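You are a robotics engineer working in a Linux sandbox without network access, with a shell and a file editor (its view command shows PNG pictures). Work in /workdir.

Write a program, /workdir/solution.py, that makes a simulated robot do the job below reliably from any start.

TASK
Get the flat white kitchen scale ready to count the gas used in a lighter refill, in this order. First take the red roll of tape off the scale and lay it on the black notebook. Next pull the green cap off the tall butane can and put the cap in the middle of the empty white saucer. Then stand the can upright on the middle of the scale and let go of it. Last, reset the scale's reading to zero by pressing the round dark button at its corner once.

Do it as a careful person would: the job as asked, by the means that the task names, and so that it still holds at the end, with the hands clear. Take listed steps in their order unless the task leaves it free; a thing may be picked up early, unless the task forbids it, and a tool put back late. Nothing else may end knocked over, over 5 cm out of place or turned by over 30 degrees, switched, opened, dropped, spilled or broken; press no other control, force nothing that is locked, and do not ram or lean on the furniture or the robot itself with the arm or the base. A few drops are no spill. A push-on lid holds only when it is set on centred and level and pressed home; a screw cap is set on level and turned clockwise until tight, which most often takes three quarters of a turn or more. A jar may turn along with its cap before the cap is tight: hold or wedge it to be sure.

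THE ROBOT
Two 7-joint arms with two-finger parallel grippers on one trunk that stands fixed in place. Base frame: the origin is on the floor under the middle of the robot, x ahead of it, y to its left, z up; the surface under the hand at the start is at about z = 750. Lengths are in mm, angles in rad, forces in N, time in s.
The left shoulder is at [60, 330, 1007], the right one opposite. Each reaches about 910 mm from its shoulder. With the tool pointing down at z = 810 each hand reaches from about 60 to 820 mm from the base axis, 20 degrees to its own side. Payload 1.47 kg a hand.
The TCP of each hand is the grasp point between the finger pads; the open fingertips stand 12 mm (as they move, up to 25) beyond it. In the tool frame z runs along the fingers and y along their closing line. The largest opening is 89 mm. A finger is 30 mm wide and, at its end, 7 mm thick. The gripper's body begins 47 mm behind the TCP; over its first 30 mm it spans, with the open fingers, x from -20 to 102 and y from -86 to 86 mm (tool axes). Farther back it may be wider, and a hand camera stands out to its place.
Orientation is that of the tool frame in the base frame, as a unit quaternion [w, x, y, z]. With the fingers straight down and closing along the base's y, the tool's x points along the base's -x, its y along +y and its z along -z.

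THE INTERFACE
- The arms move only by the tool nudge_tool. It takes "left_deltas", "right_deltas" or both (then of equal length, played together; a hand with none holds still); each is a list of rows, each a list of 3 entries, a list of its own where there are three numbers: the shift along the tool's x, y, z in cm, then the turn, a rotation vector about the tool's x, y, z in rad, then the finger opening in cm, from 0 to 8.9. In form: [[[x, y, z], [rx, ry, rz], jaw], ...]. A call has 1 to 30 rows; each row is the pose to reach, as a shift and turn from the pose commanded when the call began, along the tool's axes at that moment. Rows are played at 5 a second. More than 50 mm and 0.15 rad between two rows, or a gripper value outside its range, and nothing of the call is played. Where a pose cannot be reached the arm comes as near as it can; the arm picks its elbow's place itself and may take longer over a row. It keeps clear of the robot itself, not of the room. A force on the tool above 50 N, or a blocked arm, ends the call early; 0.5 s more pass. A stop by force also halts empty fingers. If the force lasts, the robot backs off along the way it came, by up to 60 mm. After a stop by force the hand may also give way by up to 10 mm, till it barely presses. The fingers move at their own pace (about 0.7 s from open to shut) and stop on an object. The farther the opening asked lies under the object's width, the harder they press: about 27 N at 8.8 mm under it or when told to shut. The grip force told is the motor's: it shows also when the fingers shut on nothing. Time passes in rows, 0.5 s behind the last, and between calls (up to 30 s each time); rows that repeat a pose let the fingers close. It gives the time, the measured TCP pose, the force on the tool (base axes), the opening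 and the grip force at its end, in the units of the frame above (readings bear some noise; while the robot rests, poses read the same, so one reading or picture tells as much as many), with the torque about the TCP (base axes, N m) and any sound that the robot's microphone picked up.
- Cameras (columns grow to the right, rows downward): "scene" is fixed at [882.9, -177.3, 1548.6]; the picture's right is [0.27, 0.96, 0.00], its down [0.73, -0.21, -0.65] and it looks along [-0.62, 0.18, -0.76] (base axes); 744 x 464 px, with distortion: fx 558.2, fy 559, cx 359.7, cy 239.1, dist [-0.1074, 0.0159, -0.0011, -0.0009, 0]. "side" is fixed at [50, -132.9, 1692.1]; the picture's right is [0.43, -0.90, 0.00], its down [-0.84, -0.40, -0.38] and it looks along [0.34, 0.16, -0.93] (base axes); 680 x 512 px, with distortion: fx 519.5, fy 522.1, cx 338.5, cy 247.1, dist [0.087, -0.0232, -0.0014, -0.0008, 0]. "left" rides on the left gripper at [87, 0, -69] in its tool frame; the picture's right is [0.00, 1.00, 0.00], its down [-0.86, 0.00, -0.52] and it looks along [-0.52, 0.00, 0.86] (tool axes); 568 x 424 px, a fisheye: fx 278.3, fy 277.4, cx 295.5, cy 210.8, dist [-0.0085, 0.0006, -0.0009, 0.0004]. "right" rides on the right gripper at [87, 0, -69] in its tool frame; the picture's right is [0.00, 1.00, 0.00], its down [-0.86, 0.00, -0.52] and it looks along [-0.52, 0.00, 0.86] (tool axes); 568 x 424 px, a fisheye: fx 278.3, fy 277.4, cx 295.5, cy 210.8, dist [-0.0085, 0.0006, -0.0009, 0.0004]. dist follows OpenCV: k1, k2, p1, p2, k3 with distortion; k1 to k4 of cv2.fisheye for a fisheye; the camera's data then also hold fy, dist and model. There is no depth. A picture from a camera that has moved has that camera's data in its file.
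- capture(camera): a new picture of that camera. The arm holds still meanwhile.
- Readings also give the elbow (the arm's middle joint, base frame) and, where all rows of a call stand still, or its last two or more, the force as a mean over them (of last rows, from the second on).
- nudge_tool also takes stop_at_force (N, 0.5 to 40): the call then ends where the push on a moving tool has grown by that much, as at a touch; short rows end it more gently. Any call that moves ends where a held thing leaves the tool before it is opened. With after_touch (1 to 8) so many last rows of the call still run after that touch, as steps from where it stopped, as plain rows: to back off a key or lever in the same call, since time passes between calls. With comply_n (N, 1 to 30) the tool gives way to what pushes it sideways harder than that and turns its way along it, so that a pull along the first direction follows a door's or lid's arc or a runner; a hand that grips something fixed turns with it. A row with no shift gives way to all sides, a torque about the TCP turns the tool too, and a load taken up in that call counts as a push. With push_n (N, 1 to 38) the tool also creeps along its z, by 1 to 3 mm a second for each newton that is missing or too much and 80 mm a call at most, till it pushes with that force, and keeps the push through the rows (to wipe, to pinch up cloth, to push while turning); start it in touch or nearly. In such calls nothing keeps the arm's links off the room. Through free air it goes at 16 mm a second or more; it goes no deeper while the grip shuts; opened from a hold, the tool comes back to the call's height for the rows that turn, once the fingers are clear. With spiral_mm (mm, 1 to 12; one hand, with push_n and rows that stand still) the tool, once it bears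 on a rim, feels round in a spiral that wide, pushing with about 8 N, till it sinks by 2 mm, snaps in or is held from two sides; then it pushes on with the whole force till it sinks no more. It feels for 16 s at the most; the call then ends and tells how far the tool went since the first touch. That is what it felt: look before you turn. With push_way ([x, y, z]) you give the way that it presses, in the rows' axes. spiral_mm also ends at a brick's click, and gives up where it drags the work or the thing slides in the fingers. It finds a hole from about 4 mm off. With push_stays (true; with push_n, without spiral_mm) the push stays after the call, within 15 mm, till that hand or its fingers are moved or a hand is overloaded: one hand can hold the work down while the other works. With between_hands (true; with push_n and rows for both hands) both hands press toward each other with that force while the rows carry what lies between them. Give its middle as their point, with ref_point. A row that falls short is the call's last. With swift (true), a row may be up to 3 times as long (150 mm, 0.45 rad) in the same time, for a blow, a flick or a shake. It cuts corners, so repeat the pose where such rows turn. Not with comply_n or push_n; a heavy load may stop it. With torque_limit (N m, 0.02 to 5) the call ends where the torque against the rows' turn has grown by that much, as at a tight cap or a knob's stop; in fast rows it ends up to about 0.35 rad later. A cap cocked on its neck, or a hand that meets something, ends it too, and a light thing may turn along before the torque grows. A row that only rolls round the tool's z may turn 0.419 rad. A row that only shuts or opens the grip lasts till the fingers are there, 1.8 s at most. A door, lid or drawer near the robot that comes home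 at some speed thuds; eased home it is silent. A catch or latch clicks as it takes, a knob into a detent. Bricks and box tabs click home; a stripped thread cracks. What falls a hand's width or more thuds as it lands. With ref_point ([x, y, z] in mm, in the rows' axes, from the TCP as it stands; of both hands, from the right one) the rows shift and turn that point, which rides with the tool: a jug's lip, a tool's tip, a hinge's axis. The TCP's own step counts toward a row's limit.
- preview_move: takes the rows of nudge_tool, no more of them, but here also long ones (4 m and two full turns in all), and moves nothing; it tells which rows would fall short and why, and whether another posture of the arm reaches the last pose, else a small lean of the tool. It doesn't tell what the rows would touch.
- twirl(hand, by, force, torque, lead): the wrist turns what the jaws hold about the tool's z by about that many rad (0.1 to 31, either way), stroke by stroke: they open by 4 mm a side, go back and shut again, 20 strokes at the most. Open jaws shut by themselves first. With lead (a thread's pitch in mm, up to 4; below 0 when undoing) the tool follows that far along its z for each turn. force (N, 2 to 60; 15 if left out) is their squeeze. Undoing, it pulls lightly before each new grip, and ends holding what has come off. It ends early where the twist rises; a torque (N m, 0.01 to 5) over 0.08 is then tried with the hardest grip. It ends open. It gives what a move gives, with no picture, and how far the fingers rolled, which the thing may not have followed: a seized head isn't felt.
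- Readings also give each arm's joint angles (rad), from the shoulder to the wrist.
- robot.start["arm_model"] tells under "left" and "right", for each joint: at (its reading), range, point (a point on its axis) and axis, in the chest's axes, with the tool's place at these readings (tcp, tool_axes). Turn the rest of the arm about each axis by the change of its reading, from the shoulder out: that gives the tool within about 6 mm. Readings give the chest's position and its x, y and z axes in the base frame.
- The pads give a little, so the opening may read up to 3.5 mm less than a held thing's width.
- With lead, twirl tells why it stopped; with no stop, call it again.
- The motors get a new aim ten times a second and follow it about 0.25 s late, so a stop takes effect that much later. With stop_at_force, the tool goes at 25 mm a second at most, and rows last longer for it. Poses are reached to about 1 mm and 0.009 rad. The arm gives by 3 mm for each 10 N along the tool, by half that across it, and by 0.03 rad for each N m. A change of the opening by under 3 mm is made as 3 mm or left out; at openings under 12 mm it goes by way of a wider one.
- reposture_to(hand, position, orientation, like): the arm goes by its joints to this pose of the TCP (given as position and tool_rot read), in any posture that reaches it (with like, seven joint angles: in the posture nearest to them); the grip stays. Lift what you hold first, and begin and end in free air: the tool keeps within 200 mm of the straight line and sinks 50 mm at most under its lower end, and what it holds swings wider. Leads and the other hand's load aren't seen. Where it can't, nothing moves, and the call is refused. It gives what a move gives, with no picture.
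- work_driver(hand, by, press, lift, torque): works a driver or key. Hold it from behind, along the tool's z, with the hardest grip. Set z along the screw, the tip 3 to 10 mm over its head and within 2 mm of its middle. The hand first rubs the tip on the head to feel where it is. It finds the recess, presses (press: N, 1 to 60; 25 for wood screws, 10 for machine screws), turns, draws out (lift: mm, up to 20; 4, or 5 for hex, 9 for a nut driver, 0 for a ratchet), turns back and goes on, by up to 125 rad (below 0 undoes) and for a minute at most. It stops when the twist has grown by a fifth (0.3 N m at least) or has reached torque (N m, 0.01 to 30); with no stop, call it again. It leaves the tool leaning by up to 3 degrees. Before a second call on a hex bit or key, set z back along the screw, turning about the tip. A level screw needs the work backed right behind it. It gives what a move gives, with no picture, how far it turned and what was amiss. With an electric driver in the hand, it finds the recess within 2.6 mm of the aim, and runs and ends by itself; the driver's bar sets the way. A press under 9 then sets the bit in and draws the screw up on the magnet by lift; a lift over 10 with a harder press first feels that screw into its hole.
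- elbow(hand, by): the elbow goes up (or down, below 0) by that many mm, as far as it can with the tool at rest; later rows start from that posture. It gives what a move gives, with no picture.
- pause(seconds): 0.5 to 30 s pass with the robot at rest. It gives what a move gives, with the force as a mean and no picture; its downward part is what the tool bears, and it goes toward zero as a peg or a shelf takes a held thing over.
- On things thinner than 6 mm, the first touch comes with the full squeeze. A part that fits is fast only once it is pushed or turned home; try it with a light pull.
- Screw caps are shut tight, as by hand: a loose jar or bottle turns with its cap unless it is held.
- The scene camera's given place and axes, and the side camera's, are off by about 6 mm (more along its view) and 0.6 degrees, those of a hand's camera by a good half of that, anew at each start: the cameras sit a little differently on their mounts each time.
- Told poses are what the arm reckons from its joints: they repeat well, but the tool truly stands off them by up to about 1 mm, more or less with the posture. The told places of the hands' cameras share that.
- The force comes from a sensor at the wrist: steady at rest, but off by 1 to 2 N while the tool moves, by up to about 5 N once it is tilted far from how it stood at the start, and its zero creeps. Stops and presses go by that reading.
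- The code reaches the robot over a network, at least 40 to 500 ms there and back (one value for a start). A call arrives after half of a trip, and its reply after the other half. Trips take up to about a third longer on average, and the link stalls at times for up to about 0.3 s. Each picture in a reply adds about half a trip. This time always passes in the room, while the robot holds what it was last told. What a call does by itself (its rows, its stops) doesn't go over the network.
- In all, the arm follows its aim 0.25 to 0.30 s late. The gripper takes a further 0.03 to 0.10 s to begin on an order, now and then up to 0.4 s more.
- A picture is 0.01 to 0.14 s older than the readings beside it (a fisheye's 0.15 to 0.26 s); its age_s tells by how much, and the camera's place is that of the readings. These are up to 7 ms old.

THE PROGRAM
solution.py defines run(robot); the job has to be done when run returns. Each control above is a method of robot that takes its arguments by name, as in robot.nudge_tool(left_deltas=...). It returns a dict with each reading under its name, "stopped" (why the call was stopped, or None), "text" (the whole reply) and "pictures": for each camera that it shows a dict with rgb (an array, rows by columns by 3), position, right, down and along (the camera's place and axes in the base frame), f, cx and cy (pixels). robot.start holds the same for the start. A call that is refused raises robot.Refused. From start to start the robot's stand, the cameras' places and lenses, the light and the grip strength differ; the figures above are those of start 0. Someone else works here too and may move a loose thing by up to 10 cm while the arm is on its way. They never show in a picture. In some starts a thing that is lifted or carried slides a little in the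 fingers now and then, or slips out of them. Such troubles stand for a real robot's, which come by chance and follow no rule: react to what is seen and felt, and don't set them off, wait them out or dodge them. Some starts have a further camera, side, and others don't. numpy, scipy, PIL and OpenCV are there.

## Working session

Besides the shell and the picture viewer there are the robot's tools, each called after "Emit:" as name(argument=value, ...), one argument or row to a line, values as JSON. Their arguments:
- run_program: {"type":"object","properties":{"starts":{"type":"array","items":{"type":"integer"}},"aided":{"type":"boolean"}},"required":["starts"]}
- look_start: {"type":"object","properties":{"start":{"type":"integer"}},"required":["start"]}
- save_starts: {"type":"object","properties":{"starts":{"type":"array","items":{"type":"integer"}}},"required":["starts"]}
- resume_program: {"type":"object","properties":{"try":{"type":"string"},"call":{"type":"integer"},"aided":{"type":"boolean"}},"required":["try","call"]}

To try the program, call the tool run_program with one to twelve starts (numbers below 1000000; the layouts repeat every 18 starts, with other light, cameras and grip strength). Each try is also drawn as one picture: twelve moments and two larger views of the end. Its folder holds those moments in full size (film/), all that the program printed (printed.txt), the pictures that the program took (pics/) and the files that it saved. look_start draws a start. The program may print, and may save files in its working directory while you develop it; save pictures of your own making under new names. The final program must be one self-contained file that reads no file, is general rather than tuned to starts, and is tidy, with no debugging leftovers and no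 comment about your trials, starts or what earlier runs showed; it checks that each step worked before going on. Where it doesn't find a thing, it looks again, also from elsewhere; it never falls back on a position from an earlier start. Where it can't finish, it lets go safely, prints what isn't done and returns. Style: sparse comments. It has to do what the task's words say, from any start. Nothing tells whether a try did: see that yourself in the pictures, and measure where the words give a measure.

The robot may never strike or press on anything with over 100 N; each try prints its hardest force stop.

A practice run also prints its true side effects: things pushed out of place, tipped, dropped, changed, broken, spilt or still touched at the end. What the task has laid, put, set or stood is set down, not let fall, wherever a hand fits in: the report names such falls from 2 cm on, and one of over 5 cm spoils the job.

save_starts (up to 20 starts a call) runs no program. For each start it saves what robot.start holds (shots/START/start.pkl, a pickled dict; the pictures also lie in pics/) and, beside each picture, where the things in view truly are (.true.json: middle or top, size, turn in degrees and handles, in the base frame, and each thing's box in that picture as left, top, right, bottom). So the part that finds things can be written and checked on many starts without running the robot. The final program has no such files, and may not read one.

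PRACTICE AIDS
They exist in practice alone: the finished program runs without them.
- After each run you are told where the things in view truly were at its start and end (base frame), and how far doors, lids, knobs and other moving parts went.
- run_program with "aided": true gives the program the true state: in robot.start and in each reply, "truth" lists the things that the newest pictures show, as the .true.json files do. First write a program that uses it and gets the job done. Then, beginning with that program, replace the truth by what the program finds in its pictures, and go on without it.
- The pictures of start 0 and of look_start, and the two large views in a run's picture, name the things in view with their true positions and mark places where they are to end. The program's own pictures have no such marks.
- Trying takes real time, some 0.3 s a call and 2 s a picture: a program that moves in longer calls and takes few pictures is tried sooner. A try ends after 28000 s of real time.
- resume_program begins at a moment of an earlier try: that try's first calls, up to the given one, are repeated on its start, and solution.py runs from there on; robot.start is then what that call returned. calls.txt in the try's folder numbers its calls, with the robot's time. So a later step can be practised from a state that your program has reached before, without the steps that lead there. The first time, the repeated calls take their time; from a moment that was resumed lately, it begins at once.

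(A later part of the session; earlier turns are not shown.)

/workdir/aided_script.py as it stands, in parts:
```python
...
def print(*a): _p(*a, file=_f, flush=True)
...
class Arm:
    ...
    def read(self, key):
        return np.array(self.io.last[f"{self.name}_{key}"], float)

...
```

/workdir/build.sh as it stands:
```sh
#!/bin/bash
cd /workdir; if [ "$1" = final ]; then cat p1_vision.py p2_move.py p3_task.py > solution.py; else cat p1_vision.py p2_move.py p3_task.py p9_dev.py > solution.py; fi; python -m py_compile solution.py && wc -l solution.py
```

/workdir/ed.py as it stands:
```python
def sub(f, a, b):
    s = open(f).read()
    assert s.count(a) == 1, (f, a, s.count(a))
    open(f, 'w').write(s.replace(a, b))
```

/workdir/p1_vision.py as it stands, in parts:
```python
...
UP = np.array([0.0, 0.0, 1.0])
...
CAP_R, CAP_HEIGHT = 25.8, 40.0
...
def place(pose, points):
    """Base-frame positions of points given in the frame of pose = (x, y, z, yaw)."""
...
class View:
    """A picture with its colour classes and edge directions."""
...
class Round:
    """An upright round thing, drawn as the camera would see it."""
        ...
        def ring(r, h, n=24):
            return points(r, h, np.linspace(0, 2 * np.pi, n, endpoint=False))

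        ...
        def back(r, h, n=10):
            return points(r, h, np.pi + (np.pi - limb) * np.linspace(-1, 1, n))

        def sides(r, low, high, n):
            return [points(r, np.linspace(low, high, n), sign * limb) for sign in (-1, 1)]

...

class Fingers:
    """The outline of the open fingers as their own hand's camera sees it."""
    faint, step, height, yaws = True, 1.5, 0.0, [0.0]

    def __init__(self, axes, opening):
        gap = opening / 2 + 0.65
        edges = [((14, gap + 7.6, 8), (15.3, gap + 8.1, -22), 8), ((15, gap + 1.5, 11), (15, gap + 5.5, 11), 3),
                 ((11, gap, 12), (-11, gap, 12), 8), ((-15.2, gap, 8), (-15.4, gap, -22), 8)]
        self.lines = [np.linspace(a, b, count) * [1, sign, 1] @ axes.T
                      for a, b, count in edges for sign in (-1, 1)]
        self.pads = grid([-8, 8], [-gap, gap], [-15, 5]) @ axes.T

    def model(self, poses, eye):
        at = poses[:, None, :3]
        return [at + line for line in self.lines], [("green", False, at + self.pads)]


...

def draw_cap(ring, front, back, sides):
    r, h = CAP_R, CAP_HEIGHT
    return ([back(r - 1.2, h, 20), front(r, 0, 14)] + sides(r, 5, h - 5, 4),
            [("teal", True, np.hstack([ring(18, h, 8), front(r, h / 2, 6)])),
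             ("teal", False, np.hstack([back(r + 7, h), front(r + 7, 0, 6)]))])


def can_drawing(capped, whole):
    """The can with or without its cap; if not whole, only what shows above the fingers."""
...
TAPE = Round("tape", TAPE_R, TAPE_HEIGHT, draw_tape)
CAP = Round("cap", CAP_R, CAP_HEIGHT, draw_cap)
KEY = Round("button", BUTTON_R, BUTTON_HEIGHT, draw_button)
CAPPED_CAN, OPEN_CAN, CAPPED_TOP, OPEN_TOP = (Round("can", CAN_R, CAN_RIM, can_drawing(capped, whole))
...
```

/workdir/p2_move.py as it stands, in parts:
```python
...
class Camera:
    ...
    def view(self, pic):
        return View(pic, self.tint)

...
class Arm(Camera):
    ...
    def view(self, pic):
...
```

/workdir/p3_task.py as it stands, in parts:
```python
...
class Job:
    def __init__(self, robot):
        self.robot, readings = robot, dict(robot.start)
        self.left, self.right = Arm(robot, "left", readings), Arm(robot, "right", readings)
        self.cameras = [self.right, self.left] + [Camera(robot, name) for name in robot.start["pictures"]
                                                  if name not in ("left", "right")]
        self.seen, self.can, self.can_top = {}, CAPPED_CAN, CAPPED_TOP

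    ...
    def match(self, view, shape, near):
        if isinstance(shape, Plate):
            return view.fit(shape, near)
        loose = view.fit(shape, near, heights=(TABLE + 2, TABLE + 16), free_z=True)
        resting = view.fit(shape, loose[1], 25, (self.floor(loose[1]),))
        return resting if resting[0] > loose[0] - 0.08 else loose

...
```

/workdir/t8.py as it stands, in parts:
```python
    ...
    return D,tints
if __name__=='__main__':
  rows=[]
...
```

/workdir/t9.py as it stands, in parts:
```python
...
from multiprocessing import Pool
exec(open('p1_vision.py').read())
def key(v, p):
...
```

View /workdir/v/a.png

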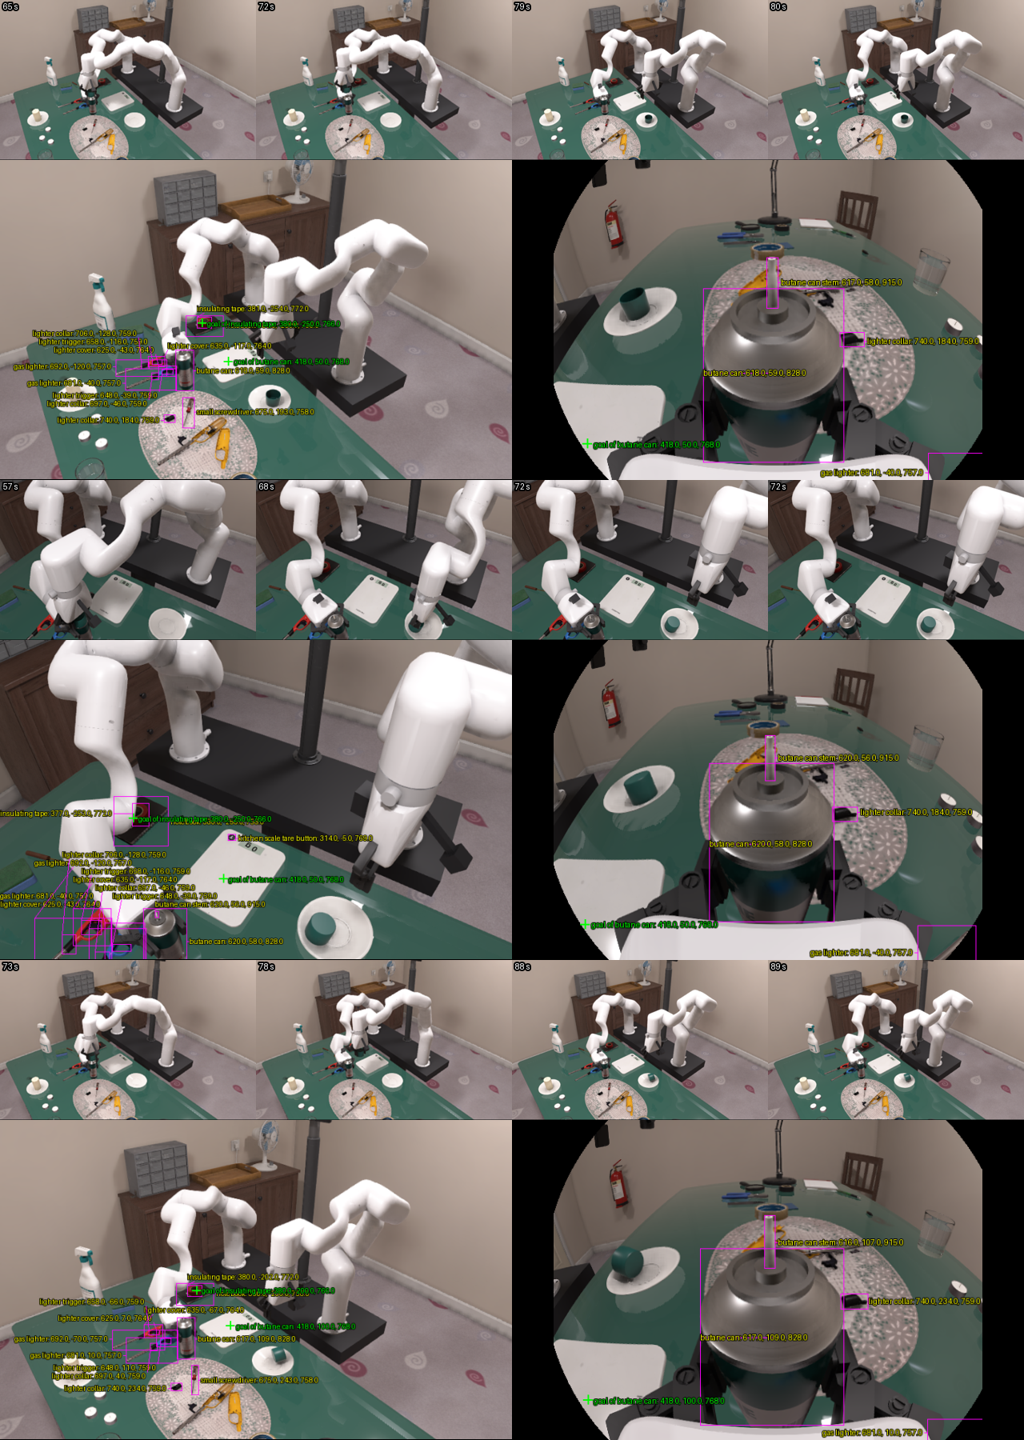

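```bash
cd /workdir && python - <<'EOF'
from ed import sub
sub('p1_vision.py', '''def draw_cap(ring, front, back, sides):
    r, h = CAP_R, CAP_HEIGHT
    return ([back(r - 1.2, h, 20), front(r, 0, 14)] + sides(r, 5, h - 5, 4),
            [("teal", True, np.hstack([ring(18, h, 8), front(r, h / 2, 6)])),
             ("teal", False, np.hstack([back(r + 7, h), front(r + 7, 0, 6)]))])


''', '')
sub('p1_vision.py', '''class Fingers:
''', '''class Cap:
    """The outline of the cap, standing on either end or lying on its side."""
    name, radius, faint, step = "cap", CAP_R, True, 5.0

    def __init__(self, lying):
        self.lying, self.height = lying, CAP_R if lying else CAP_HEIGHT / 2
        self.yaws = np.radians(np.arange(-90, 90, 22.5)) if lying else [0.0]

    def model(self, poses, eye):
        middle = poses[:, None, :3] + UP * self.height
        axis = place(poses[:, None] * [0, 0, 0, 1], [1.0, 0.0]) if self.lying else UP
        along = ((eye - middle) * axis).sum(-1, keepdims=True)
        across = eye - middle - along * axis
        distance = np.linalg.norm(across, axis=-1, keepdims=True) + 1e-3
        front, limb = across / distance, np.arccos(np.minimum(CAP_R / distance, 0.9))
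        side, half = np.cross(axis, front), CAP_HEIGHT / 2

        def points(r, h, angle):
            return middle + h * axis + r * (np.cos(angle) * front + np.sin(angle) * side)

        def end(r, h, n):
            run = np.linspace(-0.9, 0.9, n)[:, None]
            return points(r, h, np.where(along / h > 1, np.pi + (np.pi - limb) * run, limb * run))

        def outline(grow, n):
            run = np.linspace(4 - half, half - 4, n // 2)[:, None]
            return [part for sign in (-1, 1) for part in (end(CAP_R - 0.6 + grow, sign * (half + grow / 2), n),
                                                         points(CAP_R + grow, run, sign * limb))]

        return outline(0, 14), [("teal", True, np.hstack(outline(-8, 4))), ("teal", False, np.hstack(outline(8, 5)))]


class Fingers:
''')
sub('p1_vision.py', '''CAP = Round("cap", CAP_R, CAP_HEIGHT, draw_cap)
''', '''CAP, LYING_CAP = Cap(False), Cap(True)
''')
EOF
cat > t10.py <<'EOF'
import pickle, sys, glob, time, numpy as np
from multiprocessing import Pool
exec(open('p1_vision.py').read()); exec(open('p2_move.py').read()); exec(open('p3_task.py').read())
np.set_printoptions(suppress=True, precision=0, linewidth=200)
def mkview(d):
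    if d['mount'] is None: return View(d['pic'], d['tint'])
    a = Arm.__new__(Arm); a.name, a.readings, a.mount, a.tint = d['cam'], d['readings'], d['mount'], d['tint']
    return a.view(d['pic'])
def load(pat):
    out = []
    for f in sorted(glob.glob(pat)):
        D = pickle.load(open(f, 'rb')); groups = []
        for i, d in enumerate(D):
            d['id'] = f.split('/')[1][4:].replace('start', '') + ':' + str(i)
            if (d['tag'] == 'far' and d['cam'] == 'right') or d['tag'] in ('held', 'saucer'): groups.append([])
            groups[-1].append(d)
        for g in groups:
            seen = [d['cap'] for d in g if d['seen']]
            for d in g: d['cap'] = d['cap'] if d['seen'] else seen[0] if seen else None
            out += [d for d in g if d['cap'] and d['tag'] != 'held' and d['cap']['centre'][2] < 800]
    return out
def one(d):
    job = Job.__new__(Job); job.seen = d['things']; v = mkview(d); c = np.array(d['cap']['centre']); lying = 45 < d['cap']['tilt'] < 135
    true = LYING_CAP if lying else CAP; r = []
    for shape in (true, CAP if lying else LYING_CAP):
        t = time.time()
        near = np.array([*c[:2] + ([30, -40] if d['tag'] == 'far' else [4, -3]), 750, 0])
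        s, p = job.match(v, shape, near); e = p[:3] + UP * shape.height - c
        r.append(f"{s:.2f} {e} " + (f"{(np.degrees(p[3]) - d['cap']['yaw']) % 180 - 90:.0f}" if lying and shape is true else '') + f' {time.time() - t:.1f}s')
    return f"{d['id']} {d['cam']} {d['tag']} {'L' if lying else 'S' if d['cap']['tilt'] < 45 else 'U'} | " + ' | '.join(r)
if __name__ == '__main__':
    for l in Pool(2).map(one, load(sys.argv[1])): print(l)
EOF
python t10.py 'runs/011_*/data.pkl'
```

```text
32:0 right far L | 0.85 [-2.  5. -0.] 2 0.5s | 0.65 [-6. 10. -6.]  0.1s
32:1 left far L | 0.65 [ 0.  0. -0.] 3 0.5s | 0.49 [ 2. -3. -6.]  0.1s
32:2 scene far L | 0.62 [-2.  8. -0.] 4 0.5s | 0.36 [-7.  0. -6.]  0.1s
32:3 side far L | 0.49 [-8. -0.  4.] 4 0.5s | 0.40 [-8.  1. -6.]  0.1s
32:4 left high L | 0.68 [-0. -1. -0.] 4 0.5s | 0.51 [ 2. -5. -6.]  0.1s
32:5 left mid L | 0.57 [-2.  1. -0.] 3 0.6s | 0.46 [-71.  89.   0.]  0.1s
32:6 left hover L | 0.61 [-1.  0. -0.] 5 0.9s | 0.50 [-70.  88.   0.]  0.1s
32:7 left grip L | 0.55 [ 0. -0. -0.] 5 1.3s | 0.50 [-69.  88. -18.]  0.2s
33:0 right far L | 0.60 [-2.  1. -0.] -6 0.5s | 0.47 [-8.  2. -6.]  0.1s
33:1 left far L | 0.81 [ -2.  -7. -14.] 1 0.5s | 0.60 [ -6. -14. -43.]  0.1s
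33:2 scene far L | 0.54 [ 3.  6. -0.] 6 0.5s | 0.47 [ 0.  4. -6.]  0.1s
33:3 side far L | 0.67 [-5. -6. -0.] 1 0.5s | 0.62 [-4. -6. -6.]  0.1s
33:4 left high L | 0.73 [ 2.  0. -0.] 0 0.5s | 0.57 [-3.  1. -6.]  0.1s
33:5 left mid L | 0.78 [-1.  1. -5.] 0 0.6s | 0.52 [-3.  1. -6.]  0.1s
33:6 left hover L | 0.72 [-1.  0. -3.] 0 1.0s | 0.43 [-4.  1. -6.]  0.2s
33:7 left grip L | 0.65 [-0.  1. -0.] 1 1.6s | 0.30 [ 60. -13.  -6.]  0.2s
34:0 right far U | 0.83 [-4.  6. -6.]  0.1s | 0.63 [ 3. -3.  6.]  0.6s
34:1 left far U | 0.68 [-1.  0.  0.]  0.1s | 0.73 [  2. -10. -13.]  0.5s
34:2 scene far U | 0.65 [  9. -10.   0.]  0.1s | 0.59 [11. -7.  6.]  0.5s
34:3 side far U | 0.43 [ 6. -4.  0.]  0.1s | 0.28 [-14.  -7.   6.]  0.5s
34:4 left high U | 0.70 [-0.  2.  0.]  0.1s | 0.54 [-3.  1.  6.]  0.5s
34:5 left mid U | 0.71 [-0.  1.  0.]  0.1s | 0.50 [-6. -1.  6.]  0.6s
34:6 left hover U | 0.72 [-1.  1.  0.]  0.2s | 0.61 [ -4.  -9. -10.]  1.1s
34:7 left grip U | 0.66 [-0.  1.  0.]  0.2s | 0.38 [1. 7. 6.]  1.8s
34:9 right far L | 0.65 [-4.  8. -0.] 1 0.5s | 0.40 [-6. 16. -6.]  0.1s
34:10 left far L | 0.71 [-2.  2. -0.] 2 0.5s | 0.48 [-1. -3. -6.]  0.1s
34:11 scene far L | 0.24 [-90. -46.  -0.] 23 0.5s | 0.33 [-127.  -13.    0.]  0.1s
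34:12 side far L | 0.60 [ 7. -4. -0.] 2 0.5s | 0.33 [-1.  1. -6.]  0.1s
34:13 left high L | 0.55 [ -0.   6. -21.] 2 0.5s | 0.62 [ -2.   9. -34.]  0.1s
34:14 left mid L | 0.30 [ 50. -15.  -0.] -14 0.6s | 0.34 [ 39. -15.  -6.]  0.1s
34:15 left hover L | 0.30 [   4. -118.   -0.] -87 0.9s | 0.25 [ 39. -15.  -6.]  0.2s
34:16 left grip L | 0.27 [-127.  -52.    6.] -80 1.6s | 0.23 [ -7. -58.  -6.]  0.2s
37:0 right far S | 0.70 [1. 1. 0.]  0.1s | 0.66 [-2.  4. -3.]  0.6s
37:1 left far S | 0.67 [-0.  1.  0.]  0.1s | 0.64 [-1.  6.  6.]  0.5s
37:2 scene far S | 0.70 [-6. -7.  0.]  0.1s | 0.64 [-3. -8.  6.]  0.5s
37:3 side far S | 0.60 [-7. -2.  0.]  0.1s | 0.51 [-8. -4.  6.]  0.5s
37:4 left high S | 0.71 [ 0. -0.  0.]  0.1s | 0.48 [-2. -2.  6.]  0.5s
37:5 left mid S | 0.80 [1. 1. 0.]  0.1s | 0.54 [5. 4. 6.]  0.7s
37:6 left hover S | 0.81 [ 0. -1. -3.]  0.2s | 0.45 [6. 6. 6.]  1.2s
37:7 left grip S | 0.70 [ 1. -0. -2.]  0.3s | 0.36 [4. 4. 6.]  1.8s
38:0 right far L | 0.31 [-53.  22.  18.] -86 0.9s | 0.33 [65. -2. -6.]  0.1s
38:1 left far L | 0.39 [-1.  3. -0.] -3 0.5s | 0.26 [ 4. -2. -6.]  0.1s
38:2 scene far L | 0.71 [ 3. 10. -0.] 2 0.5s | 0.60 [ 5.  4. -6.]  0.1s
38:3 side far L | 0.34 [-20. -52.  -0.] 89 0.5s | 0.38 [-18.  10.  -6.]  0.1s
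38:4 left high L | 0.58 [-1.  2. -0.] -1 0.5s | 0.48 [-1. -3. -6.]  0.1s
39:0 right far L | 0.65 [-1.  1. -0.] 6 0.6s | 0.44 [-9.  9. -6.]  0.1s
39:1 left far L | 0.64 [ 0.  5. -0.] 8 0.5s | 0.52 [ 3. -0. -6.]  0.1s
39:2 scene far L | 0.73 [10. -9. -0.] 7 0.5s | 0.51 [19.  3. 12.]  0.1s
39:3 side far L | 0.56 [-5.  6. -0.] 2 0.5s | 0.48 [-7.  8. -6.]  0.1s
39:4 left high L | 0.74 [  1.  -0. -12.] 3 0.5s | 0.47 [ 1. -2. -6.]  0.1s
39:5 left mid L | 0.74 [-0. -0. -8.] 2 0.7s | 0.42 [-1.  1. -6.]  0.1s
39:6 left hover L | 0.61 [ 1.  1. -0.] 3 1.0s | 0.40 [ 2. -4. -6.]  0.2s
39:7 left grip L | 0.53 [-1.  2. -0.] 4 1.7s | 0.34 [-52.  97.   0.]  0.2s
39:9 right far U | 0.29 [  26. -176.    0.]  0.1s | 0.29 [-26. -51.   6.]  0.5s
39:10 left far U | 0.77 [-0.  2.  0.]  0.1s | 0.74 [  5.  -4. -10.]  0.5s
39:11 scene far U | 0.73 [  8. -10.   0.]  0.1s | 0.71 [12. -5.  6.]  0.5s
39:12 side far U | 0.71 [-5.  6.  0.]  0.1s | 0.51 [-5.  4.  6.]  0.5s
39:13 left high U | 0.82 [1. 2. 0.]  0.1s | 0.51 [1. 1. 6.]  0.5s
39:14 left mid U | 0.86 [0. 2. 0.]  0.1s | 0.64 [ -2. -13. -21.]  0.7s
39:15 left hover U | 0.59 [0. 1. 0.]  0.2s | 0.46 [-1. -2.  6.]  1.1s
39:16 left grip U | 0.60 [0. 1. 0.]  0.2s | 0.32 [ -4. -17.   6.]  1.8s
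39:18 right far S | 0.27 [  27. -147.    0.]  0.1s | 0.30 [  20. -157.    6.]  0.5s
39:19 left far S | 0.84 [-1.  3.  0.]  0.1s | 0.81 [ 3. -1. -8.]  0.5s
39:20 scene far S | 0.76 [ 9. -8.  0.]  0.1s | 0.75 [13. -4.  6.]  0.5s
39:21 side far S | 0.72 [-5.  5.  0.]  0.1s | 0.54 [-6.  4.  6.]  0.5s
39:22 left high S | 0.86 [0. 3. 0.]  0.1s | 0.64 [ -0.  -7. -21.]  0.5s
39:23 left mid S | 0.84 [0. 2. 0.]  0.1s | 0.54 [-1.  7.  6.]  0.7s
39:24 left hover S | 0.67 [-0.  1.  0.]  0.2s | 0.43 [2. 7. 6.]  1.1s
39:25 left grip S | 0.59 [-0.  1. -2.]  0.2s | 0.31 [-0.  7.  6.]  1.7s
39:27 right far S | 0.74 [-1. -1.  0.]  0.1s | 0.63 [ 1. -7.  6.]  0.5s
39:28 left far S | 0.76 [-1.  4.  0.]  0.1s | 0.61 [-2.  7.  6.]  0.5s
39:29 scene far S | 0.63 [10. -9.  0.]  0.1s | 0.62 [14. -4.  6.]  0.5s
39:30 side far S | 0.66 [-4.  4.  0.]  0.1s | 0.50 [-5.  3.  6.]  0.5s
39:31 left high S | 0.71 [2. 3. 0.]  0.1s | 0.48 [4. 3. 6.]  0.5s
39:32 left mid S | 0.77 [2. 3. 0.]  0.1s | 0.52 [6. 1. 6.]  0.5s
39:33 left hover S | 0.81 [ 0.  2. -3.]  0.1s | 0.53 [7. 5. 6.]  0.8s
39:34 left grip S | 0.80 [-0.  2. -3.]  0.2s | 0.62 [ 0.  2. -3.]  1.0s
```

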